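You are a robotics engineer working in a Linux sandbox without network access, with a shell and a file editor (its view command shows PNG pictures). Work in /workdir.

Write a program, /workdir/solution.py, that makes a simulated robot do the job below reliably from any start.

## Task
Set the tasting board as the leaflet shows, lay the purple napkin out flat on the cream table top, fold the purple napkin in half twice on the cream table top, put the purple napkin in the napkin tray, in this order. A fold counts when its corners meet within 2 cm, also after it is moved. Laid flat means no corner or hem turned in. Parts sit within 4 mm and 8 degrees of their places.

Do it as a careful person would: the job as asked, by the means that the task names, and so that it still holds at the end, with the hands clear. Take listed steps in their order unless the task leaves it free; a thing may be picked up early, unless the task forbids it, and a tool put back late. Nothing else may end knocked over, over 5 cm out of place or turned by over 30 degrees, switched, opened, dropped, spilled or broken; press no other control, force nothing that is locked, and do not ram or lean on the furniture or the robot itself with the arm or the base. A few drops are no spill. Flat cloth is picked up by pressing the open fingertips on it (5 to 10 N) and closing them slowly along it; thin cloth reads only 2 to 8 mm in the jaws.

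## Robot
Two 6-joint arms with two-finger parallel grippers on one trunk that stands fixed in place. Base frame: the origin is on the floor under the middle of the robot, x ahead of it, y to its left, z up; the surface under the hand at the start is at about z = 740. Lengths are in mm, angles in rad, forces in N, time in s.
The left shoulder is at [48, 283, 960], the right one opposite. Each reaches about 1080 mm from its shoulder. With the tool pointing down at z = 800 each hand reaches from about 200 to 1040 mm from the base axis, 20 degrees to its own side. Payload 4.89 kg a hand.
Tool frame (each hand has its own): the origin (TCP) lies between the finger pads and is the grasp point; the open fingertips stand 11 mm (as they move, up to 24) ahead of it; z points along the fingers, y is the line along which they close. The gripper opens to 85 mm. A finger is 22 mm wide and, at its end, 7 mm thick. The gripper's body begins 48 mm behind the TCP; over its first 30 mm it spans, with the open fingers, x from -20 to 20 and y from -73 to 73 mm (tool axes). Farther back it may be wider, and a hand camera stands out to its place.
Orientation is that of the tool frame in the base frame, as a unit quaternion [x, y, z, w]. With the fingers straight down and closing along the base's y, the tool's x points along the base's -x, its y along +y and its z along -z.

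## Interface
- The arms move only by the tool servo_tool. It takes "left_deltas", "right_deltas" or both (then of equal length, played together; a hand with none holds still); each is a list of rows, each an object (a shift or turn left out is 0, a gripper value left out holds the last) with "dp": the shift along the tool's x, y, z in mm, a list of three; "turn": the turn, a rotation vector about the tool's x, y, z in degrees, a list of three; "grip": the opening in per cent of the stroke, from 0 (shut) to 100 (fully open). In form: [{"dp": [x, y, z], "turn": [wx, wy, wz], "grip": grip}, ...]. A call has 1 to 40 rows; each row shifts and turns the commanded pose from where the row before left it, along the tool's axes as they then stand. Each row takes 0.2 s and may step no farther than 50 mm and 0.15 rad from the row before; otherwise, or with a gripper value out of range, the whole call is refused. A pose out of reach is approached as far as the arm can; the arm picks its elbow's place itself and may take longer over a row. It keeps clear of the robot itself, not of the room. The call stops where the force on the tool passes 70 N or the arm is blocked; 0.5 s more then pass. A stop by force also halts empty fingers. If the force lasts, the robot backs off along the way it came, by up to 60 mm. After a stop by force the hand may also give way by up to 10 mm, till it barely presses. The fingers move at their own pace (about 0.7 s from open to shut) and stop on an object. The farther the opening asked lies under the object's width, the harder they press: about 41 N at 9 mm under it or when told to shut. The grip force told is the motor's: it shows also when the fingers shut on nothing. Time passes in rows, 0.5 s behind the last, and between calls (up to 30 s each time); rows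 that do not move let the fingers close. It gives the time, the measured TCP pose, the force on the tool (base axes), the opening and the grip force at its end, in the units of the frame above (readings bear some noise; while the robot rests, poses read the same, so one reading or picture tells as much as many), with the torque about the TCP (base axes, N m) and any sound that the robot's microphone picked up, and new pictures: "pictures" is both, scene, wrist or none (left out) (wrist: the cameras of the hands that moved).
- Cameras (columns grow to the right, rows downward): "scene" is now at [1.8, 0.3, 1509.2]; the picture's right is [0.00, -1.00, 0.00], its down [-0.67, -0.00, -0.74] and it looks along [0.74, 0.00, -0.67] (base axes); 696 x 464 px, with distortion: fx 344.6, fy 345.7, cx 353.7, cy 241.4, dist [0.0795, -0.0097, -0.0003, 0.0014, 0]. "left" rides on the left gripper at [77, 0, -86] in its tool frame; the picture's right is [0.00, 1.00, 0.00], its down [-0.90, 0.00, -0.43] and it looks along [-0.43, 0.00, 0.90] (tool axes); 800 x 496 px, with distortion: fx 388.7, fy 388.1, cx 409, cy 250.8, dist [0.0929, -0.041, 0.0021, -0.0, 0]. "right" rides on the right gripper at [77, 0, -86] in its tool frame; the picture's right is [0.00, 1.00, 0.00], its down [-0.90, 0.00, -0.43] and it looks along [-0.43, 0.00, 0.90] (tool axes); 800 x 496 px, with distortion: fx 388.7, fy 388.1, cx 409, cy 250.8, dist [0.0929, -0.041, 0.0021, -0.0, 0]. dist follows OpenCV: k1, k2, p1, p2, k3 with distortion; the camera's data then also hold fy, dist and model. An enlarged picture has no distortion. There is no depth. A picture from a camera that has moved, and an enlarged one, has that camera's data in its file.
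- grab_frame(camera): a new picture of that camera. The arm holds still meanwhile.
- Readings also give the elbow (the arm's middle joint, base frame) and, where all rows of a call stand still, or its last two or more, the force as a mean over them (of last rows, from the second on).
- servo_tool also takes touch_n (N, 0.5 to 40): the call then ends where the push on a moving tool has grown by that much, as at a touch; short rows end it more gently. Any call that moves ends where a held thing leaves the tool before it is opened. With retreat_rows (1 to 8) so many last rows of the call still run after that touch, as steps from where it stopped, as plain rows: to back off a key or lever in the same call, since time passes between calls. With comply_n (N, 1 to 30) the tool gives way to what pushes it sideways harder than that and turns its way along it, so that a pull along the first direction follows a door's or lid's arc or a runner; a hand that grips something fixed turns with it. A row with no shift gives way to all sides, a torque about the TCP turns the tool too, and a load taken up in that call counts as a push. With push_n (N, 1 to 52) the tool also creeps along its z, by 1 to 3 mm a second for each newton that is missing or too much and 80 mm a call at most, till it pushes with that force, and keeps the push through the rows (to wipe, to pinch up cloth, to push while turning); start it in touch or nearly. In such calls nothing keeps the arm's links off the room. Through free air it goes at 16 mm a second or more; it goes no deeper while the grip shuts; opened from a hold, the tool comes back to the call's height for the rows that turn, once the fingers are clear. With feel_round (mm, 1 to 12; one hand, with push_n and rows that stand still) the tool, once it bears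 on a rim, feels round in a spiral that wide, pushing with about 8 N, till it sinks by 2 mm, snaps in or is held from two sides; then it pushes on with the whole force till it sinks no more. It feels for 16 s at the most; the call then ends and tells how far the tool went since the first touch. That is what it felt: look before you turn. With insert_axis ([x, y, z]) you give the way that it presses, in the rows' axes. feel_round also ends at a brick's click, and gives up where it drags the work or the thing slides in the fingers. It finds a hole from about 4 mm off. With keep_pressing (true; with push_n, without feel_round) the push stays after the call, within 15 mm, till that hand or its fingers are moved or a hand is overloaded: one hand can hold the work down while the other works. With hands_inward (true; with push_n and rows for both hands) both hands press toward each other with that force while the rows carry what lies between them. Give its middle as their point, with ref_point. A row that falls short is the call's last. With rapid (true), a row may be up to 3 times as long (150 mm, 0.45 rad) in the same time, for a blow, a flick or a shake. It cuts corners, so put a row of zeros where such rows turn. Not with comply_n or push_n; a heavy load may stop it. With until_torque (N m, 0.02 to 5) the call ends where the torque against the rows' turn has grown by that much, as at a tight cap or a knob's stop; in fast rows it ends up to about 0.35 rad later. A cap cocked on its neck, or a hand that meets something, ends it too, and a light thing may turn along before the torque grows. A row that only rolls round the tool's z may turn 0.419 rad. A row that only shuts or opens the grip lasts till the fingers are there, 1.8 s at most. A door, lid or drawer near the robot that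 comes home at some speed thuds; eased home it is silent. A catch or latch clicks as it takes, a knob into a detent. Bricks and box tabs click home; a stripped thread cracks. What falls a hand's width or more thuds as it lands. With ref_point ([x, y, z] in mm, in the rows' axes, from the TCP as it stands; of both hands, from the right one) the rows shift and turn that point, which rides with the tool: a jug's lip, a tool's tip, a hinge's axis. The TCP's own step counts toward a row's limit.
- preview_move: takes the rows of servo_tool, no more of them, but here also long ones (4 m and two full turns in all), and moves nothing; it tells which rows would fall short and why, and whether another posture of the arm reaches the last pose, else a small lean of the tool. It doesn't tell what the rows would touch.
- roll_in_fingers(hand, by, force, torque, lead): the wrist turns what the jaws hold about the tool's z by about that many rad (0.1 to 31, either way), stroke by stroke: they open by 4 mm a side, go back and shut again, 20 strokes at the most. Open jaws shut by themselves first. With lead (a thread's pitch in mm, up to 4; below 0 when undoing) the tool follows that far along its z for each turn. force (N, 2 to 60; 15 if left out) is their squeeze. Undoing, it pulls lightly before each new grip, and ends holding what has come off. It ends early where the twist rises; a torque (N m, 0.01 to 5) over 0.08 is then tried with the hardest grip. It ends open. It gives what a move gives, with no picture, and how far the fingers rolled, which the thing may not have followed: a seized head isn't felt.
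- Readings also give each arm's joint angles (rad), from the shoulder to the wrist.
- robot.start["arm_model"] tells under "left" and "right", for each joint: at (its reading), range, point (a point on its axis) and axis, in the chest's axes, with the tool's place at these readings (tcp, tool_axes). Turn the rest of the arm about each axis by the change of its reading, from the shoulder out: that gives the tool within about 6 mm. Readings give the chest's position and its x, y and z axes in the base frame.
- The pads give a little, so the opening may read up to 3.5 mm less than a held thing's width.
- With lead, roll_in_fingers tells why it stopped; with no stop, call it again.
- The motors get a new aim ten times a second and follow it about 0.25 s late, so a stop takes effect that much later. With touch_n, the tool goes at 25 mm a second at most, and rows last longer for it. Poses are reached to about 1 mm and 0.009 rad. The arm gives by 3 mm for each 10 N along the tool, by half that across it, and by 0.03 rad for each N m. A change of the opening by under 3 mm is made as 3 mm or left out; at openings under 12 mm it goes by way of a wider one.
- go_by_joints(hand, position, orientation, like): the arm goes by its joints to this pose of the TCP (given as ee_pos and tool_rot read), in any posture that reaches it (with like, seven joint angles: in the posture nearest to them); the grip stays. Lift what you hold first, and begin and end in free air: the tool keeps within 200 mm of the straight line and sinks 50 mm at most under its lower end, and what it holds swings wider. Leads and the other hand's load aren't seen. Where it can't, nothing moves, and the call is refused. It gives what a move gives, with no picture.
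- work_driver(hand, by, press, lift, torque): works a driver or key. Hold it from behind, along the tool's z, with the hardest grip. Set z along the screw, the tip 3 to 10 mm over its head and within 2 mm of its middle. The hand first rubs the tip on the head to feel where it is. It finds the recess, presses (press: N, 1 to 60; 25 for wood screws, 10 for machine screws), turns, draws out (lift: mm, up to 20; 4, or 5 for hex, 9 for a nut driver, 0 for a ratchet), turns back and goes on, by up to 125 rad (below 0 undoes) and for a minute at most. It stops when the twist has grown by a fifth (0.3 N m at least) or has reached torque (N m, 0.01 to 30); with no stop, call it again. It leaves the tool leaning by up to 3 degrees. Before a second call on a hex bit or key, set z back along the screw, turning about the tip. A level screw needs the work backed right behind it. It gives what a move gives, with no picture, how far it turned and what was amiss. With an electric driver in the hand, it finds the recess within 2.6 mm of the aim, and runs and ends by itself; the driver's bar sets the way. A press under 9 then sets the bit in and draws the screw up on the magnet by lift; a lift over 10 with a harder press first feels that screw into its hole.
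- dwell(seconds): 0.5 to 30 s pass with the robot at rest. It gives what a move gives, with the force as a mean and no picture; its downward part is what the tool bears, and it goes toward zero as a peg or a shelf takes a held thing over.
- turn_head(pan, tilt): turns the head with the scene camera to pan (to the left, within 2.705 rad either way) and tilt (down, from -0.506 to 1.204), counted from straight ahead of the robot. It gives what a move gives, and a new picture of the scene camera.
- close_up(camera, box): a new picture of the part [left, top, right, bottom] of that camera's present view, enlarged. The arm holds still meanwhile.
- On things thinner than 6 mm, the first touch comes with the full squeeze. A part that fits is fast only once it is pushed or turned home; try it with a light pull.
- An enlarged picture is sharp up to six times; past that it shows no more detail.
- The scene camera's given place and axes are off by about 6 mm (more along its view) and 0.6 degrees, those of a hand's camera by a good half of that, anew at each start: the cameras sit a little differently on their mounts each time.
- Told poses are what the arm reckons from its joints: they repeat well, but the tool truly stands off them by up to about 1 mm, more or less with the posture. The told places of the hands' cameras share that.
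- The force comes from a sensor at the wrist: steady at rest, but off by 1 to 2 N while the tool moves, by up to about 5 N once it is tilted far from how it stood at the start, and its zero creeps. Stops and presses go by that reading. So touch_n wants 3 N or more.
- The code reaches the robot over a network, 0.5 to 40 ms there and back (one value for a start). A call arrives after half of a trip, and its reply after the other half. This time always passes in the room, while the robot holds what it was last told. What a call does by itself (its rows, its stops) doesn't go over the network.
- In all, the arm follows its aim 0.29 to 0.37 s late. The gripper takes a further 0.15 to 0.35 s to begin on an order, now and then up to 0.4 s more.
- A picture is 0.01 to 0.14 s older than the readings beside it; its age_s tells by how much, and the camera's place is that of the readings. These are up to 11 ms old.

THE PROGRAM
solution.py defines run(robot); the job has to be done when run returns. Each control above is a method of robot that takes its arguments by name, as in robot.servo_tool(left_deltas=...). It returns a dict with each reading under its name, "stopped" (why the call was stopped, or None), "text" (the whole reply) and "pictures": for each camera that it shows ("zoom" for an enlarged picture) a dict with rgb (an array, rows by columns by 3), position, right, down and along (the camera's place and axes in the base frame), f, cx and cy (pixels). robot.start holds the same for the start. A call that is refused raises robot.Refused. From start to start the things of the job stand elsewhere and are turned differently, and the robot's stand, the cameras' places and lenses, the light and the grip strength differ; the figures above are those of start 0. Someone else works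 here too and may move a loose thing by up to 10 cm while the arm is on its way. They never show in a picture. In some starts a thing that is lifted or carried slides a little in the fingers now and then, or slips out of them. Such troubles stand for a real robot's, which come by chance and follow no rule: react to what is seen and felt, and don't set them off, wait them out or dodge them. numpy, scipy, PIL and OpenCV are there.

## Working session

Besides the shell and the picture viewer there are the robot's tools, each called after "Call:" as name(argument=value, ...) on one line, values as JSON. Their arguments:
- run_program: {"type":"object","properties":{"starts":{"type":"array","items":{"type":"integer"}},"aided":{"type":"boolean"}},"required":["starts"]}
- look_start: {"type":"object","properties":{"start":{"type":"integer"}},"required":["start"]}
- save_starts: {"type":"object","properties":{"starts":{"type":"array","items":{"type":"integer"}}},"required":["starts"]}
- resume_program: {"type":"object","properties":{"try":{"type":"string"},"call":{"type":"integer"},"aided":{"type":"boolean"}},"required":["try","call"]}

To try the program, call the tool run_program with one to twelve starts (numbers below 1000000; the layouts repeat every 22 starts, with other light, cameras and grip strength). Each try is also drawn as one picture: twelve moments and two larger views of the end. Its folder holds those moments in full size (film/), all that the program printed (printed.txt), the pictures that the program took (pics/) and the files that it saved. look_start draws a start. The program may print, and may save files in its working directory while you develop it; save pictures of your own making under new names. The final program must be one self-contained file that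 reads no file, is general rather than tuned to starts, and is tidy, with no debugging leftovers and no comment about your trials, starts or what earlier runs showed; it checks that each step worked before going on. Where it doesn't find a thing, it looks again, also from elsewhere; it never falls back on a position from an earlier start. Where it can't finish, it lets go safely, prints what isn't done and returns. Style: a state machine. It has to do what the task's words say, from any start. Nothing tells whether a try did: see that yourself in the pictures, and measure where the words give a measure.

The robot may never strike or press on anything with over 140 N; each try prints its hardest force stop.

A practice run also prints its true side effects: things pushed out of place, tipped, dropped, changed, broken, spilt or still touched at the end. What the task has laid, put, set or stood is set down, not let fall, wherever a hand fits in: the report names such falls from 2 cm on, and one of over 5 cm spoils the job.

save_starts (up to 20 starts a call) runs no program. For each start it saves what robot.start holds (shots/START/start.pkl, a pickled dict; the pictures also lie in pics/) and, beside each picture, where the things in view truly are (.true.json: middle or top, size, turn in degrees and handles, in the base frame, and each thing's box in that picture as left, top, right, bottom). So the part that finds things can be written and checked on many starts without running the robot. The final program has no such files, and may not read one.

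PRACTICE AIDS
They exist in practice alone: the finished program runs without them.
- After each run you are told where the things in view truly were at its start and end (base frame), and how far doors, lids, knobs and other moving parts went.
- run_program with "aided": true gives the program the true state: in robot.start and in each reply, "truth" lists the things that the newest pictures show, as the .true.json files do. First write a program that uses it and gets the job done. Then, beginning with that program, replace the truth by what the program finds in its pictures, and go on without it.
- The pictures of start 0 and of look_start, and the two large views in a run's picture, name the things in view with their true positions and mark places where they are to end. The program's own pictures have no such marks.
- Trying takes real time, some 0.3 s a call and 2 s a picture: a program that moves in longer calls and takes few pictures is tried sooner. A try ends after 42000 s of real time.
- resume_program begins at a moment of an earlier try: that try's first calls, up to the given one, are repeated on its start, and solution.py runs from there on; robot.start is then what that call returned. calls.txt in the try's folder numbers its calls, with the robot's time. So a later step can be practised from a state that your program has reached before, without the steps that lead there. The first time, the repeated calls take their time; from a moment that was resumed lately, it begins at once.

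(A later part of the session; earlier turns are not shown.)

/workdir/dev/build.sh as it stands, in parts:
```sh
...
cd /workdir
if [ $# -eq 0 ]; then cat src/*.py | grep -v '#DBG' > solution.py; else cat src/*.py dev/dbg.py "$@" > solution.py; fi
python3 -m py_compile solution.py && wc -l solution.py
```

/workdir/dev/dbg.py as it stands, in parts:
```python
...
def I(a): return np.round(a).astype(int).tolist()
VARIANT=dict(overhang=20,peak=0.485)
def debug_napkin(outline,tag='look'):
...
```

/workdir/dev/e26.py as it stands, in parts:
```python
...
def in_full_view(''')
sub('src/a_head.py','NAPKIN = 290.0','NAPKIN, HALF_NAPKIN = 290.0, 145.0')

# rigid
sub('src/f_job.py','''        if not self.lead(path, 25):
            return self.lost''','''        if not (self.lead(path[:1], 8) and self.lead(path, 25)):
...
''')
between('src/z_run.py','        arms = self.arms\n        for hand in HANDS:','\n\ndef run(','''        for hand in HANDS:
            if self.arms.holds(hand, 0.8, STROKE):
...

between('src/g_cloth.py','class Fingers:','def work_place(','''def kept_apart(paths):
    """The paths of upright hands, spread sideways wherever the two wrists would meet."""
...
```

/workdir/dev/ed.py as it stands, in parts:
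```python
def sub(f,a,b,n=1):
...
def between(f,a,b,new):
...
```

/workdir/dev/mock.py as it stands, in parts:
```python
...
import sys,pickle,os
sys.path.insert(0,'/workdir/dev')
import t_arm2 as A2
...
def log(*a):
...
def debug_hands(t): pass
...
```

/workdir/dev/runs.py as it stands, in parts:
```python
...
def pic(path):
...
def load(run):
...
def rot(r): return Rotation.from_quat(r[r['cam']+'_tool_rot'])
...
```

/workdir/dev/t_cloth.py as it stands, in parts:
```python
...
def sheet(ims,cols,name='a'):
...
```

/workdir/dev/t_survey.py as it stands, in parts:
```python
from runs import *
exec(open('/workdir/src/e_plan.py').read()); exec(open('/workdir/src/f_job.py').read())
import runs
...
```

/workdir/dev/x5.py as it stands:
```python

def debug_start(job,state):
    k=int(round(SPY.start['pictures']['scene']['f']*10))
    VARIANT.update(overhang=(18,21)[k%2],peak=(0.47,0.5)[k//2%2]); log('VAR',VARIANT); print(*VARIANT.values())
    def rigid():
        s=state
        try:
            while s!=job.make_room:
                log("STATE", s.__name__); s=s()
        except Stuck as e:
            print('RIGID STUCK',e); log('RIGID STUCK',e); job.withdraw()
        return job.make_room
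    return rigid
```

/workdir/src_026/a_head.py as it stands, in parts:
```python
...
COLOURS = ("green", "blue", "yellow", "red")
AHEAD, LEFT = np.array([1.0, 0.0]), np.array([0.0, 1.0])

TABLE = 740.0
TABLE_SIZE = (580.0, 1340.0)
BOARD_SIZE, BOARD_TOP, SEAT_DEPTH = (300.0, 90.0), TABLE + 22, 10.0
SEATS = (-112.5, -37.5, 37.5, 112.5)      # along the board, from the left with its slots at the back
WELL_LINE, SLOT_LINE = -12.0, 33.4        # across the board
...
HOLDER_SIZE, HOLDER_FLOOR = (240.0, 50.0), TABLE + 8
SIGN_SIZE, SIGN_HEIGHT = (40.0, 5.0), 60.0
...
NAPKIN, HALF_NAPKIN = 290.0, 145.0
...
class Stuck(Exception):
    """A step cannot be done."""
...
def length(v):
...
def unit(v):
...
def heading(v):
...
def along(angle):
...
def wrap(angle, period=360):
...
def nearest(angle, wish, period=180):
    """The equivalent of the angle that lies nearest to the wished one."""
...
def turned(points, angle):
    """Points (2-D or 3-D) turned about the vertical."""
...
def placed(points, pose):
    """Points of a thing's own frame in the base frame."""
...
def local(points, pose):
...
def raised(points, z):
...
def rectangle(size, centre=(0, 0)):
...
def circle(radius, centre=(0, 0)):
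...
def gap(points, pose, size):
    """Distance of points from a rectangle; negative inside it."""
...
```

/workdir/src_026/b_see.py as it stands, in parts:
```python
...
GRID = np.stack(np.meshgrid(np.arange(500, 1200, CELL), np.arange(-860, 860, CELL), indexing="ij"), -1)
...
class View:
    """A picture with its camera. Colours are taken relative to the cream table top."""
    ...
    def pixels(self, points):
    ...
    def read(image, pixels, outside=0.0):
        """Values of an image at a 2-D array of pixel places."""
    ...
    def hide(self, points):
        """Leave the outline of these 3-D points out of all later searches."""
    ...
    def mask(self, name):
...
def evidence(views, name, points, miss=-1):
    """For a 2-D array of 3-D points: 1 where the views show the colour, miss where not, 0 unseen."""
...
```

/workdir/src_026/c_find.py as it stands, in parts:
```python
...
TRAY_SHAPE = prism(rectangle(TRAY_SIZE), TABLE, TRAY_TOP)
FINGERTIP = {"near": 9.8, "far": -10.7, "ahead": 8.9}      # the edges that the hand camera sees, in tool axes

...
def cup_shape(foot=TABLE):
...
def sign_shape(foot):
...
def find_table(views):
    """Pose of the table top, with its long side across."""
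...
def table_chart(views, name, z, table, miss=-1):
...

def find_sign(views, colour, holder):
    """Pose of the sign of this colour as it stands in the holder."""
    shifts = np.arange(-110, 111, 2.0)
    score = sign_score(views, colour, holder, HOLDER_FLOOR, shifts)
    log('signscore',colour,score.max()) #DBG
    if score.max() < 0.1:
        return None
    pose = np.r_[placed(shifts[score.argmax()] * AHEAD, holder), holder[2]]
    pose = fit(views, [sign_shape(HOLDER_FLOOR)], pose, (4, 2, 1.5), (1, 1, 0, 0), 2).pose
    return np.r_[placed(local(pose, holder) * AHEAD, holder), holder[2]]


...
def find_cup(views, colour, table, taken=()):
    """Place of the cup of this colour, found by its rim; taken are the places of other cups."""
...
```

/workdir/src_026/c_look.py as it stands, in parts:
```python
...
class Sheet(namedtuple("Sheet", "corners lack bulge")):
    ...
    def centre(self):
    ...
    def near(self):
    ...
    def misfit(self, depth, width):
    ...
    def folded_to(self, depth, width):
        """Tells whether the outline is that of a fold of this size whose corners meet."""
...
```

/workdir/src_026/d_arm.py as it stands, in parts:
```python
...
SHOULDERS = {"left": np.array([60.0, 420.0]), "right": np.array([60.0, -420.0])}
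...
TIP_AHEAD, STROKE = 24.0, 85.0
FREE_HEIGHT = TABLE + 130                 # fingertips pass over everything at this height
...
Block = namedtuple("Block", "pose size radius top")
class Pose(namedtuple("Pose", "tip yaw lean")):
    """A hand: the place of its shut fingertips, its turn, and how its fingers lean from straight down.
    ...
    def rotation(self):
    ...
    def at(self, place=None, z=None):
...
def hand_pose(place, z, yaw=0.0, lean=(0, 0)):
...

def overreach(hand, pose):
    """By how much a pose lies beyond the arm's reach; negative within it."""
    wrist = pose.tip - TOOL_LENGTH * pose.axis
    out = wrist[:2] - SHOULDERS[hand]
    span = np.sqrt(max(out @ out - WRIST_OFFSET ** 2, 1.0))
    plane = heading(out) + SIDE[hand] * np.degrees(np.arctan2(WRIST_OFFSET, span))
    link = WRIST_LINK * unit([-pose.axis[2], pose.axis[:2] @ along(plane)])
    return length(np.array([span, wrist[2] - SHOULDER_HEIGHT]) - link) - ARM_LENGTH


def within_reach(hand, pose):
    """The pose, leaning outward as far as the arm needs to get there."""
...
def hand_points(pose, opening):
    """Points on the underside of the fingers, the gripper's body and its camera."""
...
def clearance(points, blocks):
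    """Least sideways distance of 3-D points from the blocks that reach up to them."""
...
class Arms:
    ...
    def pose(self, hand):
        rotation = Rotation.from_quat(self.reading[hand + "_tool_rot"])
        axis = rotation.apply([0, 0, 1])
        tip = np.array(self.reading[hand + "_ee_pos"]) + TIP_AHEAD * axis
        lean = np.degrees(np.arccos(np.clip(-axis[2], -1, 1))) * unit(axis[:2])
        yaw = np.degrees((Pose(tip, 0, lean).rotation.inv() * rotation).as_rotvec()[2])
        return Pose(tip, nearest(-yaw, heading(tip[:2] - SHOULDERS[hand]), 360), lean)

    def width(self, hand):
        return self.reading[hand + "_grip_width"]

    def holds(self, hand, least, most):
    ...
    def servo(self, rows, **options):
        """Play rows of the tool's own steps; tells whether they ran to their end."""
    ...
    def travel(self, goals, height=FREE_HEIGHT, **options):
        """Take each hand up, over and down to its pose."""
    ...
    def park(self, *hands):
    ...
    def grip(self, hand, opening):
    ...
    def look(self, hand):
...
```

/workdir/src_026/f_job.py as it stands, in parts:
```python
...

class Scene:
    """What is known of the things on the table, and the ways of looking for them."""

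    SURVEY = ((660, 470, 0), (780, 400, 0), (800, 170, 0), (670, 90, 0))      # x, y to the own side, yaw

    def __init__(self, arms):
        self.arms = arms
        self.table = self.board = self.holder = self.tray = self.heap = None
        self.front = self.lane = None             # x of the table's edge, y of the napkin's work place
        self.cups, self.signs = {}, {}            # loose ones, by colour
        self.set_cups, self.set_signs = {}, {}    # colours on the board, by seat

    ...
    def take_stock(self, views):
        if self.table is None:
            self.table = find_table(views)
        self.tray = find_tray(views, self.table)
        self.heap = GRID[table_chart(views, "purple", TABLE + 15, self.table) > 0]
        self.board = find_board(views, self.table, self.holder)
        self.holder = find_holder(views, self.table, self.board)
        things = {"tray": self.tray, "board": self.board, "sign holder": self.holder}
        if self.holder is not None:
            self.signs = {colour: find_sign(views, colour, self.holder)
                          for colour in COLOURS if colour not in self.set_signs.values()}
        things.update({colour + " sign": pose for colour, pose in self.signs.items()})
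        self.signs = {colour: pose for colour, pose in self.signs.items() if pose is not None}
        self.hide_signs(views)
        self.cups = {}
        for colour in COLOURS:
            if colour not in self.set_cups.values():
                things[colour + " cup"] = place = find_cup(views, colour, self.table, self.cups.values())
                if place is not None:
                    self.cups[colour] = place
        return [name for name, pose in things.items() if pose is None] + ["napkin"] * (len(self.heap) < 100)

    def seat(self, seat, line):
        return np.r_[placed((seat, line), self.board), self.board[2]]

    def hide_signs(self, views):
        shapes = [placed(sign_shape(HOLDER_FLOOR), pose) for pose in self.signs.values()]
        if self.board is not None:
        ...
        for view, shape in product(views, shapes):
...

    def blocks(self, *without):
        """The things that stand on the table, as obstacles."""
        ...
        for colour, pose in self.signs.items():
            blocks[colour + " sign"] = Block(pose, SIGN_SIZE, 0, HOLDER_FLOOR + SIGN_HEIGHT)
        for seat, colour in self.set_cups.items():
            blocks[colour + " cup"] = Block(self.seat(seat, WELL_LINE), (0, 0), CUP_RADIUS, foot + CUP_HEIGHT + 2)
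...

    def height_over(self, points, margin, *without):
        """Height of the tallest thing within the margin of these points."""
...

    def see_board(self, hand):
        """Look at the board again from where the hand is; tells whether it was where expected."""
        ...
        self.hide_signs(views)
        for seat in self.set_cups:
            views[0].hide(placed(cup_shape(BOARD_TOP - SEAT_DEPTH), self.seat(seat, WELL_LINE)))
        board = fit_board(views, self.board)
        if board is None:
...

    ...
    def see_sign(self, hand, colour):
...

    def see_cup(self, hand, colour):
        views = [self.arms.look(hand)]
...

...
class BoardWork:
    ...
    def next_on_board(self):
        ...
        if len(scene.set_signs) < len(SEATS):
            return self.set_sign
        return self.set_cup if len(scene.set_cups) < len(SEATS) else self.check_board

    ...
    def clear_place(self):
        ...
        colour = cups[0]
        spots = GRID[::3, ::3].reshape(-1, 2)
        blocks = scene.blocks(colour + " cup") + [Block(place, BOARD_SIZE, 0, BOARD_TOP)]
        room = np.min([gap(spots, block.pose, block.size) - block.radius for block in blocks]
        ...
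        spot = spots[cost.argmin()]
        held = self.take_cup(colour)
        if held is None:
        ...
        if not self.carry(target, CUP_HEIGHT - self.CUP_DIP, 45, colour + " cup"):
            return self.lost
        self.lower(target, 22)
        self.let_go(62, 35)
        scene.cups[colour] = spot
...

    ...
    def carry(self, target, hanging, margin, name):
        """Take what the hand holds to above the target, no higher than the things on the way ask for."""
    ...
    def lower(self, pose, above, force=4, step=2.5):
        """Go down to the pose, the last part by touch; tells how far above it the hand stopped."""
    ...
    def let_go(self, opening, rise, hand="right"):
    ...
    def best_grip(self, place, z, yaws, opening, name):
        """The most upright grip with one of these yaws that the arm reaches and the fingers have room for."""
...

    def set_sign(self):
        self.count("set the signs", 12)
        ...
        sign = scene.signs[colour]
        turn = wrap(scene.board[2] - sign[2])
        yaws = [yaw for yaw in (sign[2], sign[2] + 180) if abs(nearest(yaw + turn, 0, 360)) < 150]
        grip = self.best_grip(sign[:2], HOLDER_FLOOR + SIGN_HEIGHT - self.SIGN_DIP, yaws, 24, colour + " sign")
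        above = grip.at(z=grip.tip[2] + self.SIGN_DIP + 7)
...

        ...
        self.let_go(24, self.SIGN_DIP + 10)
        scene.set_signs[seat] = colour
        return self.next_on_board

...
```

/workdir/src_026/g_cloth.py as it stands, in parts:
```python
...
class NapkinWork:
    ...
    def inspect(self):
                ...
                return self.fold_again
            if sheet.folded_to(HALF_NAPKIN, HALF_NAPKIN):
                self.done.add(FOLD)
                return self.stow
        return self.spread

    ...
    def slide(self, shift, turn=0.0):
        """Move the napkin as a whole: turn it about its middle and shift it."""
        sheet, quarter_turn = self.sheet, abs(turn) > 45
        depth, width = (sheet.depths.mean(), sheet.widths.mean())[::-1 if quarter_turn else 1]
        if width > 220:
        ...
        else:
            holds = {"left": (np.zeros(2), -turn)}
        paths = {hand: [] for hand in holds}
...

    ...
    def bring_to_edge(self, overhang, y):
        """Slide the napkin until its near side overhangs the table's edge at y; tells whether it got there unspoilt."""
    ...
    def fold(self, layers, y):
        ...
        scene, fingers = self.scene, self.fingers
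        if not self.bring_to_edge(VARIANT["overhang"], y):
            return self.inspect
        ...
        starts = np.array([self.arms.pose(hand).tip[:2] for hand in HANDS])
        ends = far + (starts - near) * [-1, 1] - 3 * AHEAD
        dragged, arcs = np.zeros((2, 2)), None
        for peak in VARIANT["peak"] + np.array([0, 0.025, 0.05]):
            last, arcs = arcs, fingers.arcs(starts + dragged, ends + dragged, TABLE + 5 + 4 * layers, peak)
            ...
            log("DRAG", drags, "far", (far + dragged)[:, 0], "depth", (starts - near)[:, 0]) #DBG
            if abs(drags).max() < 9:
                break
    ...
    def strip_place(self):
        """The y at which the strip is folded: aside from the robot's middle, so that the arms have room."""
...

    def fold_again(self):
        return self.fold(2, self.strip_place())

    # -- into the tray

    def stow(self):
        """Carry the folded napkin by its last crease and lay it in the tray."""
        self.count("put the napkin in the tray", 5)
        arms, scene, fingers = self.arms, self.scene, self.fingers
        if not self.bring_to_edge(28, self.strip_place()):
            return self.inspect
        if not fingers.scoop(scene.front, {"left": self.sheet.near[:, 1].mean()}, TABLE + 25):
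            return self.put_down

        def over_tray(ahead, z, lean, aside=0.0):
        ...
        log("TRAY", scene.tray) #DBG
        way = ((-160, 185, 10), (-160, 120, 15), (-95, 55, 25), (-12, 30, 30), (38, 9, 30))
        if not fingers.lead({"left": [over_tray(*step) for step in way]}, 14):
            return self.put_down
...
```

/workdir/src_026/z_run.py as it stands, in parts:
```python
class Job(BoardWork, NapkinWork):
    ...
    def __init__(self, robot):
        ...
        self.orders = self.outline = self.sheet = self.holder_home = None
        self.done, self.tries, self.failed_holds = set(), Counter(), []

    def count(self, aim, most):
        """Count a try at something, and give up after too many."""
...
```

View /tmp/a.png

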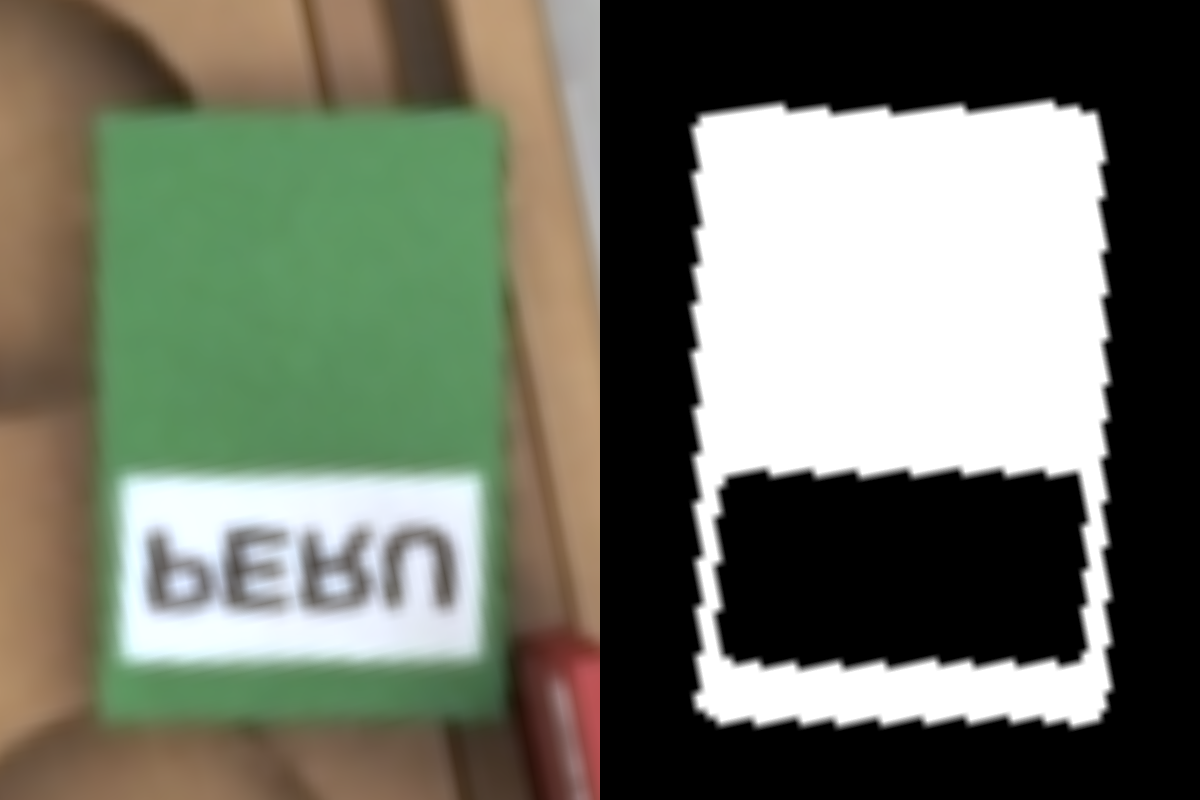

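```bash
cd /workdir/dev; sed -n 60,120p mock.py | cut -c1-240; cat > /tmp/e1.py <<'E'
import sys; sys.path.insert(0,'/workdir/dev')
from ed import *
# ---------------- head
sub('src/a_head.py','AHEAD, LEFT = np.array([1.0, 0.0]), np.array([0.0, 1.0])','AHEAD, LEFT, UP = np.array([1.0, 0.0]), np.array([0.0, 1.0]), np.array([0.0, 0.0, 1.0])')
# ---------------- finding
sub('src/c_find.py','''def find_sign(views, colour, holder):
    """Pose of the sign of this colour as it stands in the holder."""''','''def find_sign(views, colour, holder):
    """Pose of the sign of this colour as it stands in the holder, with the height of its foot as a fourth value."""''')
sub('src/c_find.py','''    return np.r_[placed(local(pose, holder) * AHEAD, holder), holder[2]]
''','''    return np.r_[placed(local(pose, holder) * AHEAD, holder), holder[2], HOLDER_FLOOR]


def find_patch(views, colour, table):
    """The place on the table that shows most of this colour, or None."""
    charts = [cv2.blur(table_chart(views, colour, TABLE + z, table, 0), (9, 9)) for z in (5, 25, 45)]
    chart = np.max(charts, 0)
    log('patch',colour,chart.max()) #DBG
    return GRID.reshape(-1, 2)[chart.argmax()] if chart.max() > 0.06 else None


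def sign_paint():
    """Evenly spread points on a sign, but not on its labels, and the normal at each; the origin is its middle."""
    cells = 2.5 * (np.indices((16, 2, 24)).reshape(3, -1).T - [7.5, 0.5, 11.5])
    return np.moveaxis([(cell + 1.25 * normal, normal) for normal in np.vstack([np.eye(3), -np.eye(3)])
                        for cell in cells[cells @ normal == (cells @ normal).max()]
                        if not (normal[1] and abs(cell[0]) < 18 and 6 < cell[2] < 25)], 1, 0)


def fit_stray(views, colour, around):
    """The Sign, standing, lying or leaning, that covers the colour in the views best, or None."""
    random, (paint, normals) = np.random.default_rng(0), sign_paint()
    images = [cv2.GaussianBlur((2.0 * view.mask(colour) - 1) * (view.hidden == 0), (0, 0), 1.5) for view in views]

    def covers(centres, turns):
        """For each pose, the solid angle of its paint that meets the colour less that which does not, and the whole."""
        axes, met, whole = turns.inv().as_matrix(), 0, 0
        points = centres[:, None] + paint @ axes
        for view, image in zip(views, images):
            sight = (axes @ (view.origin - centres)[..., None])[..., 0]
            angles = np.maximum(sight @ normals.T - (paint * normals).sum(1), 0) / length(sight)[:, None] ** 3
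            met, whole = met + (angles * view.read(image, view.pixels(points))).sum(1), whole + angles.sum(1)
        return met, whole

    centres = raised(around, TABLE + 35) + random.uniform(-1, 1, (300, 200, 3)) * (60, 60, 35)
    centres = centres[evidence(views, colour, centres) > 0.9]
    if len(centres) < 10:
        return None
    centres, turns = random.choice(centres, 1500), Rotation.from_quat(random.normal(size=(1500, 4)))
    for spread in np.geomspace(7, 0.2, 30):
        parents = np.repeat(np.argsort(-covers(centres, turns)[0])[:30], 8)
        steps = spread * random.normal(size=(len(parents), 6)) * (np.arange(len(parents)) % 8 > 0)[:, None]
        steps[7::8, 4] += 30 * random.integers(1, 4, 30)
        centres, turns = centres[parents] + steps[:, :3], turns[parents] * Rotation.from_rotvec(3 * steps[:, 3:], degrees=True)
    met, whole = covers(centres, turns)
    best = met.argmax()
    log('stray',met[best]/whole[best],centres[best],turns[best].inv().as_matrix().round(2).tolist()) #DBG
    return Sign(centres[best], turns[best].inv().as_matrix()) if met[best] > 0.3 * whole[best] else None
''')
sub('src/c_find.py','''FINGERTIP = {''','''Sign = namedtuple("Sign", "centre axes")                    # axes: along its width, out of a face, toward its top end
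FINGERTIP = {''')
# ---------------- arms
sub('src/d_arm.py','''def overreach(hand, pose):''','''def pose_of(hand, tip, rotation):
    """The Pose with this rotation, its yaw as the wrist gets there."""
    axis = rotation.apply(UP)
    lean = np.degrees(np.arccos(np.clip(-axis[2], -1, 1))) * unit(axis[:2])
    yaw = np.degrees((Pose(tip, 0, lean).rotation.inv() * rotation).as_rotvec()[2])
    return Pose(tip, nearest(-yaw, heading(tip[:2] - SHOULDERS[hand]), 360), lean)


def overreach(hand, pose):''')
between('src/d_arm.py','''        axis = rotation.apply([0, 0, 1])
        tip = np''','''    def width(''','''        return pose_of(hand, self.reading[hand + "_ee_pos"] + TIP_AHEAD * rotation.apply(UP), rotation)

''')
# ---------------- planning
open('/workdir/src/e_plan.py','a').write('''

# ------------------------------------------------------------------ planning how to stand a fallen sign up

PINCH_PLAY = 11.0                         # the fingers come down so much wider than the sign


class Pinch(namedtuple("Pinch", "closing pointing place")):
    """A grip on two opposite edges of a sign, in the sign's own axes."""

    @property
    def width(self):
        return abs(self.closing @ [*SIGN_SIZE, SIGN_HEIGHT])

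    def on(self, sign):
        """The right hand's pose, with the lowest corners of its fingertips just past the sign's lower face."""
        camera = unit(np.cross(self.closing, self.pointing))
        tip = self.place + [0, 11 * abs(camera[1]) - 5, 0]
        axes = np.array([camera, self.closing, np.cross(camera, self.closing)]) @ sign.axes
        return pose_of("right", sign.centre + tip @ sign.axes, Rotation.from_matrix(axes.T))

    def room(self, sign, blocks):
        """By how much the hand keeps off things and within its reach and its wrist's range."""
        pose = self.on(sign)
        points = hand_points(pose, self.width + PINCH_PLAY)
        return min(clearance(points, blocks), points[-4:, 2].min() - TABLE - 15, 50 - length(pose.lean),
                   -overreach("right", pose.at(z=pose.tip[2] + 60)),
                   150 - abs(pose.yaw - heading(pose.tip[:2] - SHOULDERS["right"])))


RAISING_PINCH = Pinch(np.array([1, 0, 0]), np.array([0, -1, -1]), 15 * UP)


def flat_and_upright(place, way):
    """A sign that lies on the table with its top end pointing that way, and the same sign stood up."""
    top = raised(along(way), 0)
    return (Sign(raised(place, TABLE + SIGN_SIZE[1] / 2), np.array([np.cross(UP, top), UP, top])),
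            Sign(raised(place, TABLE + SIGN_HEIGHT / 2), np.array([np.cross(UP, top), -top, UP])))


def plan_raising(sign, blocks, spots):
    """Two moves, each a Pinch with the Sign before and after: lay it flat on one of the spots, then stand it up."""
    felt, takes = [block._replace(top=block.top - 9) for block in blocks], []
    for flip, edges, way, share in product((1, -1), (0, 2), (1, -1), (0, 0.3, -0.3)):
        start = sign._replace(axes=sign.axes * [[flip], [flip], [1]])
        pinch = Pinch(way * np.eye(3)[edges], -start.axes[:, 2] - [0, 1, 0],
                      share * np.eye(3)[2 - edges] * [*SIGN_SIZE, SIGN_HEIGHT])
        if start.axes[1, 2] > -0.1 and abs(start.axes[edges, 2]) < 0.75:
            takes.append((min(pinch.room(start, felt), 6) - 3 * abs(share) - 8 * abs(start.axes[edges, 2]) - edges / 2, pinch, start))
    for (_, pinch, start), spot, turn in product(sorted(takes, key=lambda take: -take[0])[:4], spots, (90, -90, 50, -50)):
        flat, upright = flat_and_upright(spot, heading(spot - SHOULDERS["right"]) + turn)
        if all(grip.room(pose, blocks) > 4 for grip, pose in ((RAISING_PINCH, upright), (RAISING_PINCH, flat), (pinch, flat))):
            return (pinch, start, flat), (RAISING_PINCH, flat, upright)
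    raise Stuck("there is no room to stand a fallen sign up")
''')
# ---------------- scene
sub('src/f_job.py','''        self.cups, self.signs = {}, {}            # loose ones, by colour
''','''        self.cups, self.signs = {}, {}            # loose ones that stand, by colour
        self.strays = {}                          # rough places of signs that have left the holder
''')
between('src/f_job.py','''        if self.holder is not None:
            self.signs = {colour''','''    def seat(''','''        wanted = [colour for colour in COLOURS if colour not in self.set_signs.values()]
        if self.holder is not None:
            self.signs = found({colour: find_sign(views, colour, self.holder) for colour in wanted if colour not in self.strays})
        self.hide_signs(views)
        self.cups = {}
        for colour in COLOURS:
            if colour not in self.set_cups.values():
                things[colour + " cup"] = place = find_cup(views, colour, self.table, self.cups.values())
                self.cups.update(found({colour: place}))
        self.hide_cups(views)
        self.strays = found({colour: find_patch(views, colour, self.table) for colour in wanted if colour not in self.signs})
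        things.update({colour + " sign": self.signs.get(colour, self.strays.get(colour)) for colour in wanted})
        return [name for name, pose in things.items() if pose is None] + ["napkin"] * (len(self.heap) < 100)

''')
sub('src/f_job.py','''class Scene:''','''def found(things):
    return {name: pose for name, pose in things.items() if pose is not None}


class Scene:''')
sub('src/f_job.py','''placed(sign_shape(HOLDER_FLOOR), pose) for pose in self.signs.values()]''','''placed(sign_shape(pose[3]), pose) for pose in self.signs.values()]''')
sub('src/f_job.py','''    def blocks(self, *without):''','''    def hide_cups(self, views):
        shapes = [placed(cup_shape(), np.r_[place, 0]) for place in self.cups.values()]
        if self.board is not None:
            shapes += [placed(cup_shape(BOARD_TOP - SEAT_DEPTH), self.seat(seat, WELL_LINE)) for seat in self.set_cups]
        for view, shape in product(views, shapes):
            view.hide(shape)

    def blocks(self, *without):''')
sub('src/f_job.py','''Block(pose, SIGN_SIZE, 0, HOLDER_FLOOR + SIGN_HEIGHT)
''','''Block(pose, SIGN_SIZE, 0, pose[3] + SIGN_HEIGHT)
        for colour, place in self.strays.items():
            blocks[colour + " sign"] = Block(np.r_[place, 0], (0, 0), 30, TABLE + SIGN_HEIGHT)
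''')
sub('src/f_job.py','''    def see_board(self, hand):''','''    def free_spots(self, near, room, blocks):
        """Places on the table that the right hand reaches, best first: with so much room round them, and near."""
        spots = GRID[::3, ::3].reshape(-1, 2)
        free = np.min([gap(spots, block.pose, block.size) - block.radius for block in blocks]
                      + [10 - gap(spots, self.table, TABLE_SIZE)], 0)
        cost = length(spots - near) - 12 * np.minimum(free, room) + 20 * np.maximum(length(spots - SHOULDERS["right"]) - 830, 0)
        return spots[np.argsort(cost)]

    def see_board(self, hand):''')
sub('src/f_job.py','''        for seat in self.set_cups:
            views[0].hide(placed(cup_shape(BOARD_TOP - SEAT_DEPTH), self.seat(seat, WELL_LINE)))
        board = fit_board''','''        self.hide_cups(views)
        board = fit_board''')
sub('src/f_job.py','''    def see_cup(self, hand, colour):''','''    def see_stray(self, colour):
        """Look at a stray sign from three sides; gives the Sign, or None."""
        views = []
        for shift in ((45, 120), (-90, 0), (45, -120)):
            place = np.maximum(self.strays[colour] + shift, self.table[:2] - np.array(TABLE_SIZE) / 2)
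            self.arms.travel({"right": within_reach("right", hand_pose(place, FREE_HEIGHT))}, grip=STROKE)
            views.append(self.arms.look("right"))
        self.hide_signs(views)
        self.hide_cups(views)
        return fit_stray(views, colour, self.strays[colour])

    def see_cup(self, hand, colour):''')
between('src/f_job.py','''        spots = GRID[::3, ::3].reshape(-1, 2)
        blocks = scene.blocks(colour''','''        held = self.take_cup''','''        spot = scene.free_spots(scene.cups[colour], 66, scene.blocks(colour + " cup") + [Block(place, BOARD_SIZE, 0, BOARD_TOP)])[0]
''')
sub('src/f_job.py','''            return self.set_sign
        return self.set_cup''','''            return self.look_at_sign
        return self.set_cup''')
between('src/f_job.py','''    def set_sign(self):''','''        turn = wrap(scene.board[2] - sign[2])''','''    def next_sign(self):
        return next(pair for pair in zip(SEATS, self.orders[0]) if pair[0] not in self.scene.set_signs)

    def look_at_sign(self):
        self.count("set the signs", VARIANT.get("signs", 16))
        scene, (_, colour) = self.scene, self.next_sign()
        self.arms.park("left")
        if colour in scene.strays:
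            return self.recover_sign
        sign = scene.signs[colour]
        facing = hand_pose(sign[:2] - turned((0, 25), sign[2]), FREE_HEIGHT, sign[2] + 90)
        self.arms.travel({"right": within_reach("right", facing)}, grip=STROKE)
        return self.set_sign if scene.see_sign("right", colour) else self.survey

    def recover_sign(self):
        """A stray sign that stands free is taken as it is. Any other is first stood up on the table."""
        scene, (_, colour) = self.scene, self.next_sign()
        name, sign = colour + " sign", scene.see_stray(colour)
        debug_stray(sign) #DBG
        if sign is None:
            return self.survey
        pose = np.r_[sign.centre[:2], nearest(heading(sign.axes[0]), -90), sign.centre[2] - SIGN_HEIGHT / 2 + 2]
        if sign.axes[2, 2] > 0.97 and scene.height_over(placed(rectangle((22, 36)), pose), 3, name) < pose[3] + 12:
            scene.signs[colour] = pose
            return self.set_sign
        blocks = scene.blocks(name)
        for pinch, before, after in plan_raising(sign, blocks, scene.free_spots(pose[:2], 80, blocks)[:400:2]):
            log("PINCH", pinch, pinch.on(before), pinch.on(after)) #DBG
            if not self.shift_sign(pinch.on(before), pinch.on(after), pinch.width, name):
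                return self.lost
            scene.strays[colour] = after.centre[:2]
        return self.look_at_sign

    def shift_sign(self, start, end, width, name):
        """Pinch a sign's edges at one pose and set it down at the other; tells whether it stayed in the fingers."""
        arms = self.arms
        arms.travel({"right": start.at(z=start.tip[2] + 30)}, grip=width + PINCH_PLAY)
        if self.lower(start.at(z=start.tip[2] + 2), 14) > -3.5:
            arms.servo({"right": [{"dp": [0, 0, -2]}]})
        arms.grip("right", 0)
        if not (arms.holds("right", width - 4, width + 3) and self.carry(end, SIGN_HEIGHT, 45, name)):
            return False
        self.lower(end.at(z=end.tip[2] - 4), 20)
        self.let_go(width + PINCH_PLAY + 4, 40)
        return True

    def set_sign(self):
        arms, scene, (seat, colour) = self.arms, self.scene, self.next_sign()
        sign = scene.signs.pop(colour)
        scene.strays[colour] = sign[:2]
''')
sub('src/f_job.py','self.best_grip(sign[:2], HOLDER_FLOOR + SIGN_HEIGHT','self.best_grip(sign[:2], sign[3] + SIGN_HEIGHT')
sub('src/f_job.py','''            return self.lost
        del scene.signs[colour]
''','''            return self.lost
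''')
sub('src/f_job.py','''        scene.set_signs[seat] = colour
''','''        del scene.strays[colour]
        scene.set_signs[seat] = colour
''')
# ---------------- cloth
G='src/g_cloth.py'
sub(G,'                return self.stow\n','                return self.stow if self.hems_near else self.turn_square\n')
sub(G,'holds = {"left": (np.zeros(2), -turn)}','holds = {"left": (np.zeros(2), -turn / 2)}')
sub(G,'''        depth, width = (sheet.depths''','''        depth, width = (sheet.depths''')
sub(G,'self.bring_to_edge(VARIANT["overhang"], y)','self.bring_to_edge(20, y)')
sub(G,'for peak in VARIANT["peak"] + np.array([0, 0.025, 0.05]):','for peak in (0.485, 0.51, 0.535):')
sub(G,'[-1, 1] - 3 * AHEAD','[-1, 1] - (2 * layers - 1) * AHEAD')
sub(G,'abs(drags).max() < 9','abs(drags).max() < 7')
sub(G,'''    def fold_again(self):
        return''','''    def fold_again(self):
        self.hems_near = False
        return''')
sub(G,'''    def stow(self):
        """Carry the folded napkin by its last crease and lay it in the tray."""''','''    def turn_square(self):
        """Turn the folded napkin round. Held by the side opposite its last crease, its layers cannot shift."""
        self.slide(np.array([self.scene.front + HALF_NAPKIN, self.strip_place()]) - self.sheet.centre, 180.0)
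        self.hems_near = True
        return self.inspect

    def stow(self):
        """Carry the folded napkin by its four hems and lay it in the tray."""''')
sub(G,'self.bring_to_edge(28, self','self.bring_to_edge(VARIANT["overhang"], self')
sub(G,'''TABLE + 25):
            return self.put_down
''','''TABLE + 18):
            return self.put_down
        self.hems_near = False
        debug_hands("scooped") #DBG
''')
sub(G,'''        way = ((-160, 185, 10), (-160, 120, 15), (-95, 55, 25), (-12, 30, 30), (38, 9, 30))
''','''        way = VARIANT["way"]
''')
between(G,'''        if sheet.folded_to(HALF_NAPKIN, HALF_NAPKIN):
            self.done.add(FOLD)
        else''','''        else''','''        if sheet.misfit(HALF_NAPKIN, HALF_NAPKIN) < 18 and sheet.lack < 25:
            self.done.add(FOLD)
''')
sub('src/z_run.py','''        self.done, self.tries''','''        self.hems_near = False
        self.done, self.tries''')
sub('dev/dbg.py','VARIANT=dict(overhang=20,peak=0.485)','''WAYS=(((-160, 185, 10), (-160, 120, 15), (-95, 55, 25), (-12, 30, 30), (42, 9, 30)),((-112, 175, 10), (-100, 132, 12), (-45, 88, 20), (5, 48, 27), (33, 22, 30), (42, 9, 30)))
VARIANT=dict(overhang=24,way=WAYS[0])
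def debug_stray(sign):
    for t in getattr(SPY,'now',[]):
        if t['name']=='name sign' and sign is not None and length(sign.centre-t['centre'])<40: log('   TRUE',t['centre'],t['yaw'],t['tilt'],t['foot_top_z'],'err',sign.centre-t['centre'],'yaw',round(heading(sign.axes[0])),'tilt',round(np.degrees(np.arccos(sign.axes[2,2]))))''')
E
python3 /tmp/e1.py; cd /workdir; dev/build.sh dev/x5.py
cat > /tmp/t.py <<'E'
import sys; sys.path.insert(0,'/workdir/dev')
from runs import *
import runs
runs.log=lambda *a:print(*a)
for run,col,files in (('026_start191','green',(143,145,148,150)),('026_start0','yellow',(172,174,176,178))):
    V=[View(pic(f'/workdir/runs/{run}/pics/{n}_right')) for n in files]
    table=find_table(V+V); table=np.array([860,0 if col=='green' else 0,0.])
    R=pickle.load(open(f'/workdir/runs/{run}/rec.pkl','rb'))
    p=find_cup(V,col,table)
    for v in V: v.hide(placed(cup_shape(),np.r_[p,0]))
    for c in COLOURS: 
        q=find_patch(V,c,table); print(c,q)
    t=time.time(); print(fit_stray(V,col,find_patch(V,col,table)),time.time()-t)
E
python3 /tmp/t.py
```

```text
    yield rectout(s.tray[:2]+[30,0],(145,145),s.tray[2]); yield rectout(s.tray[:2],(145,145),s.tray[2])
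def debug_start(job,state):
    s=job.scene; s.table=np.array([860,-100,0.]); s.tray=P('napkin tray')[0]; s.holder=P('sign holder')[0]; s.board=np.array([642,-600,-90.]); s.heap=rectout((780,-30),(150,150))
    s.cups={c:np.array([700.+60*i,-330]) for i,c in enumerate(COLOURS)}; s.signs={c:np.r_[placed((60*i-90,0),s.holder),s.holder[2]] for i,c in enumerate(COLOURS)}
    job.orders=[COLOURS,COLOURS]; g=sights(job)
    for n in 'see_board see_sign see_cup see_tray survey'.split(): setattr(s,n,lambda *a:True)
    s.missing_parts=lambda:([],[]); globals()['way_to_slot']=lambda *a:np.array([8.,8])
    def sh(h): HOLD[0]=16; return True
    def sf(): s.front=570.; HOLD[0]=2; s.lane=LANE
    d=iter([20,15,0,0,0,0,0,0]); s.see_drag=lambda *a:next(d)
    s.see_holder=sh; s.see_front=sf; s.see_napkin=lambda *a:(job.arms.park('right'),job.arms.travel({'left':hand_pose((655,s.lane),1100)},940,grip=85),next(g))[2]
    return job.make_room if IK else job.next_on_board
def debug_hands(t): pass
r=Robot(); run(r); print(r.t); LOG.close(); os.system("grep -v '^ #' /tmp/log.txt | cut -c1-150 | uniq | tail -%s"%(sys.argv[1] if sys.argv[1:] else 50))
for k,v in WORST.items(): print(LANE,k,v)
2158 solution.py
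cupscore green 0.56158423
cup Fit(pose=array([809.3, -22.7,   0. ]), support=np.float64(0.8942307692307693), count=np.int64(104))
patch green 0.9241898
green [ 624. -456.]
patch blue 0.5245708
blue [ 904. -128.]
patch yellow 0.61563224
yellow [ 892. -188.]
patch red 0.2275059
red [ 748. -148.]
patch green 0.9241898
stray 0.2973288315289577 [ 625.2 -465.6  775.2] [[0.97, 0.19, 0.17], [-0.2, 0.12, 0.97], [0.16, -0.98, 0.15]]
None 1.6132993698120117
cupscore yellow 0.5048429
cup Fit(pose=array([ 666.9, -283.3,    0. ]), support=np.float64(0.8962962962962963), count=np.int64(135))
patch green 0.48523402
green [ 904. -376.]
patch blue 0.23930603
blue [ 788. -104.]
patch yellow 0.33236882
yellow [ 704. -492.]
patch red 0.26921377
red [ 668. -392.]
patch yellow 0.33236882
stray 0.519777706169254 [ 717.3 -494.   763.8] [[0.01, -1.0, 0.03], [1.0, 0.01, 0.01], [-0.01, 0.03, 1.0]]
Sign(centre=array([ 717.3, -494. ,  763.8]), axes=array([[ 0., -1.,  0.],
       [ 1.,  0.,  0.],
       [-0.,  0.,  1.]])) 1.5939452648162842
```

```bash
cd /workdir; cat > /tmp/t.py <<'E'
import sys,re; sys.path.insert(0,'/workdir/dev')
from runs import *
import runs
runs.log=lambda *a:print(*a) if a[0]=='stray' else 0
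ims=[]
for run,col,files,at in (('026_start191','green',(143,145,148,150,163),(624,-456)),('026_start0','yellow',(172,174,176,178,192),(704,-492))):
    L={int(os.path.basename(r['file']).split('_')[0]):r for r in load(run) if r['cam']=='right'}
    m=[l for l in open(f'/workdir/runs/{run}/log.txt') if l.startswith('mount right')]; print(m)
    m=np.array(re.findall(r'-?[\d.]+',m[1]),float)
    V=[View(pic(L[n]['file']),rot(L[n]).apply(m)) for n in files]
    t=time.time(); s=fit_stray(V,col,np.array(at,float)); print(time.time()-t)
    P=s.centre+np.array(list(__import__('itertools').product((-20,20),(-2.5,2.5),(-30,30))))@s.axes
    row=[]
    for v in V:
        c=np.int32(v.pixels(s.centre)); im=np.uint8(np.clip(v.rgb[...,::-1]*200,0,255)).copy(); im[v.mask(col)]//=2; im[v.hidden>0]=0
        im=cv2.resize(cv2.getRectSubPix(im,(100,100),tuple(map(float,c))),None,fx=3.5,fy=3.5)
        for q in (v.pixels(P)-c+50)*3.5: cv2.circle(im,tuple(np.int32(q).tolist()),2,(255,0,255),-1)
        row.append(im)
    ims.append(np.hstack(row))
cv2.imwrite('/tmp/a.png',np.vstack(ims))
E
python3 /tmp/t.py
```

```text
['mount right [-0.6 -0.4  6. ]\n', 'mount right [-1.  -0.2  5.7]\n', 'mount right [-1.  -0.3  5.9]\n', 'mount right [-0.9 -0.2  5.8]\n', 'mount right [-0.7  0.2  6. ]\n']
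stray 0.43641943172560754 [ 626.2 -465.9  767.7] [[-0.97, -0.19, -0.14], [0.16, -0.1, -0.98], [0.17, -0.98, 0.13]]
1.8547513484954834
['mount right [ 1.5 -1.  -6.7]\n', 'mount right [ 1.4 -0.6 -6.2]\n', 'mount right [ 1.4 -1.2 -6.8]\n', 'mount right [ 1.5 -0.9 -6.4]\n']
stray 0.5334678484546652 [ 715.7 -493.9  770.5] [[0.0, -1.0, 0.01], [1.0, 0.0, 0.01], [-0.01, 0.01, 1.0]]
1.8565614223480225
```

View /tmp/a.png

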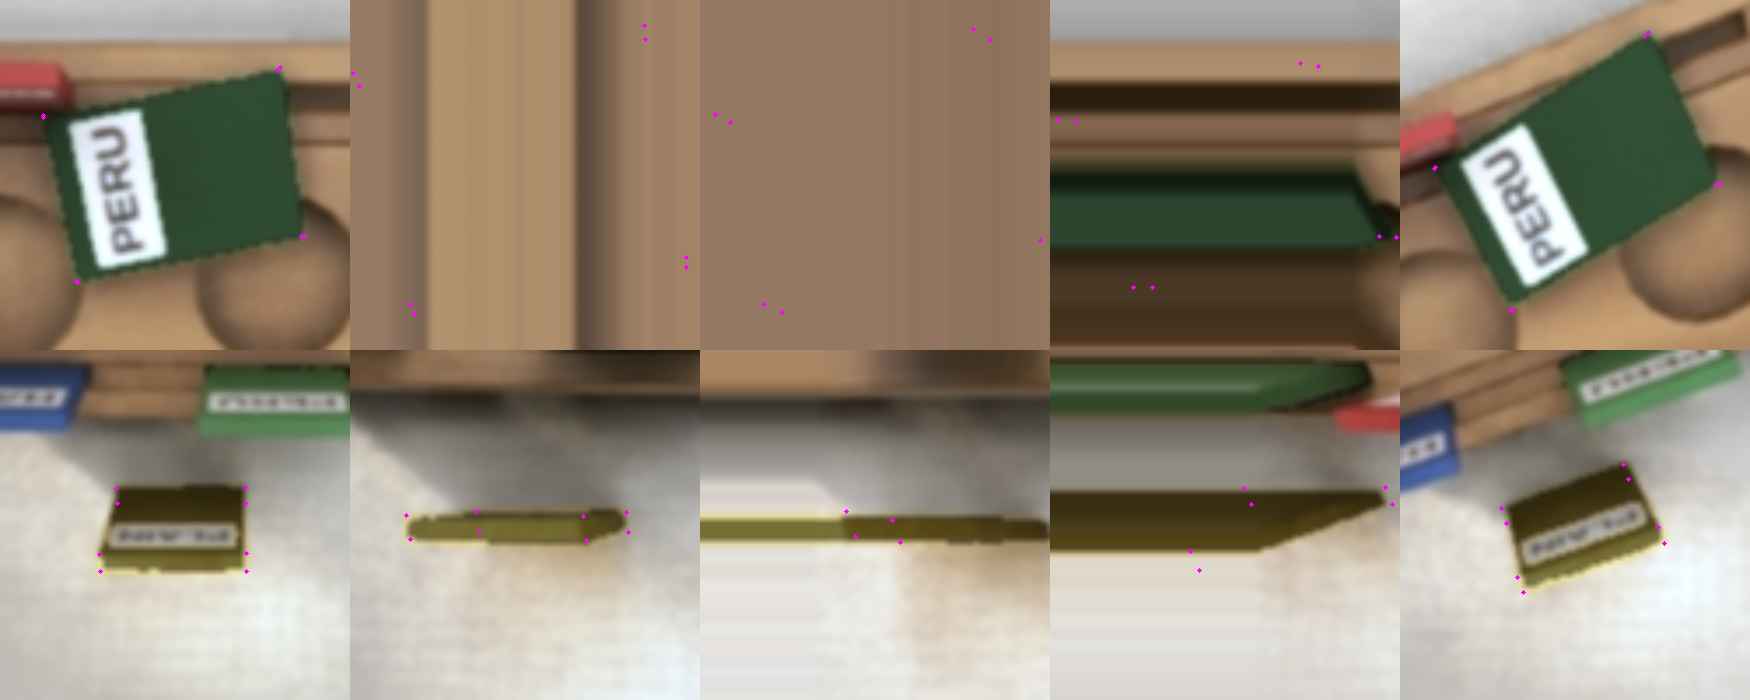

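```bash
cd /workdir; cat > dev/t_stray.py <<'E'
import sys,re,itertools; sys.path.insert(0,'/workdir/dev')
from runs import *
rng=np.random.default_rng(int(sys.argv[1]))
base=pic('/workdir/runs/026_start0/pics/172_right')
def views(sign,around):
    V=[]; err=Rotation.from_rotvec(rng.normal(size=3)*.25,degrees=True); dp=rng.normal(size=3)*.6
    for sh in ((45, 120), (-90, 0), (45, -120)):
        pose=within_reach('right',hand_pose(around+sh,FREE_HEIGHT)); R=pose.rotation; tcp=pose.tip-24*pose.axis
        ax=np.array([[0,1,0],[-.903,0,-.43],[-.43,0,.903]])
        def mk(R2,o,rgb): a=R2.apply(ax); return View(dict(base,position=o,right=a[0],down=a[1],along=a[2],rgb=rgb))
        o=tcp+R.apply([77,0,-86]); img=np.zeros((496,800,3),np.uint8)+np.uint8([210,195,165])
        v=mk(R*err,o+R.apply(dp),img)
        P=sign.centre+np.array(list(itertools.product((-20,20),(-2.5,2.5),(-30,30))))@sign.axes
        big=cv2.resize(img,None,fx=4,fy=4); f=lambda P:cv2.convexHull(np.int32(np.round((v.pixels(P)+.5)*4-.5)))
        cv2.fillConvexPoly(big,f(P),(60,130,60))
        s=np.sign((v.origin-sign.centre)@sign.axes[1])
        if abs((v.origin-sign.centre)@sign.axes[1])>2.5: cv2.fillConvexPoly(big,f(sign.centre+np.array(list(itertools.product((-18,18),(2.5*s,),(6,25))))@sign.axes),(220,210,190))
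        V.append(mk(R,o,cv2.resize(big,(800,496),interpolation=cv2.INTER_AREA)))
    return V
for i in range(16):
    tilt=[0,90,90,68,112,35,180,90][i%8]; roll=[0,0,0,0,0,0,0,30][i%8]
    R=Rotation.from_euler('z',rng.uniform(0,360),degrees=True)*Rotation.from_euler('x',tilt,degrees=True)*Rotation.from_euler('z',roll,degrees=True)
    ax=R.inv().as_matrix(); c=np.r_[rng.uniform(620,900),rng.uniform(-600,-200),TABLE+rng.choice([0,22])+abs(ax[:,2])@[20,2.5,30]]
    s=Sign(c,ax); ar=c[:2]+rng.normal(size=2)*10; f=fit_stray(views(s,ar),'green',ar)
    print(tilt,roll,None if f is None else (f.centre-c,'w',round(np.degrees(np.arccos(np.clip(f.axes[2]@ax[2],-1,1))),1),'n',round(np.degrees(np.arccos(np.clip(abs(f.axes[1]@ax[1]),0,1))),1)))
E
python3 dev/t_stray.py 0 & python3 dev/t_stray.py 1 > /tmp/o1; wait; cat /tmp/o1
```

```text
0 0 (array([-0.1,  1.3,  0.6]), 'w', np.float64(1.0), 'n', np.float64(0.1))
90 0 (array([ 0.1, -1. , -0.1]), 'w', np.float64(0.5), 'n', np.float64(0.8))
90 0 (array([-1.5,  0.1, -0.2]), 'w', np.float64(0.6), 'n', np.float64(0.5))
68 0 (array([ 2.1, -0.9,  0.5]), 'w', np.float64(0.4), 'n', np.float64(0.3))
112 0 (array([ 0.9, -0.5,  0.7]), 'w', np.float64(1.0), 'n', np.float64(1.0))
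35 0 (array([ 1.3, -1.3,  1.2]), 'w', np.float64(0.2), 'n', np.float64(0.1))
180 0 (array([-0.5, -2. ,  0.7]), 'w', np.float64(0.4), 'n', np.float64(0.5))
90 30 (array([1.9, 0.5, 1.4]), 'w', np.float64(0.6), 'n', np.float64(0.6))
0 0 (array([-0.6, -1.1, -0.5]), 'w', np.float64(0.5), 'n', np.float64(0.6))
90 0 (array([-0.6,  0.5,  0.5]), 'w', np.float64(0.5), 'n', np.float64(1.0))
90 0 (array([-0.2,  1. , -0.7]), 'w', np.float64(0.7), 'n', np.float64(1.0))
68 0 (array([ 1.8, -0.3,  1.2]), 'w', np.float64(0.2), 'n', np.float64(2.0))
112 0 (array([-0.8,  0.2,  0.5]), 'w', np.float64(0.3), 'n', np.float64(0.4))
35 0 (array([-0.7, -0.3,  0.5]), 'w', np.float64(0.6), 'n', np.float64(0.3))
180 0 (array([ 1.9, -0.5,  1.3]), 'w', np.float64(0.3), 'n', np.float64(0.4))
90 30 (array([-1.1, -2.6, -0.1]), 'w', np.float64(0.4), 'n', np.float64(0.2))
0 0 (array([ 0.5, -0.4,  0.9]), 'w', np.float64(0.3), 'n', np.float64(0.2))
90 0 (array([-0.7,  0. ,  0.7]), 'w', np.float64(0.2), 'n', np.float64(0.7))
90 0 (array([ 2. , -1.5,  1. ]), 'w', np.float64(0.4), 'n', np.float64(1.8))
68 0 (array([-1.1, -1.6,  0. ]), 'w', np.float64(0.5), 'n', np.float64(1.4))
112 0 (array([-1.3,  0.6,  0.3]), 'w', np.float64(0.1), 'n', np.float64(0.1))
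35 0 (array([ 0.5, -1.6, -1. ]), 'w', np.float64(0.4), 'n', np.float64(0.7))
180 0 (array([-0.8,  0.1, -0.2]), 'w', np.float64(0.3), 'n', np.float64(0.4))
90 30 (array([ 0.1, -1.3,  0.2]), 'w', np.float64(0.3), 'n', np.float64(0.8))
0 0 (array([ 0.8, -1.7,  0.7]), 'w', np.float64(0.5), 'n', np.float64(0.7))
90 0 (array([-0.8, -0.6, -0.1]), 'w', np.float64(0.6), 'n', np.float64(0.7))
90 0 (array([-1.1, -0.9, -0.8]), 'w', np.float64(0.7), 'n', np.float64(0.7))
68 0 (array([-0.1, -0.2, -0.1]), 'w', np.float64(0.2), 'n', np.float64(0.5))
112 0 (array([-0.2,  0.3, -0.8]), 'w', np.float64(0.6), 'n', np.float64(1.2))
35 0 (array([-2.4,  2. ,  0.5]), 'w', np.float64(0.6), 'n', np.float64(0.5))
180 0 (array([-0.5,  0.2,  0.1]), 'w', np.float64(0.3), 'n', np.float64(0.2))
90 30 (array([1.3, 1.4, 2.4]), 'w', np.float64(0.3), 'n', np.float64(0.3))
```

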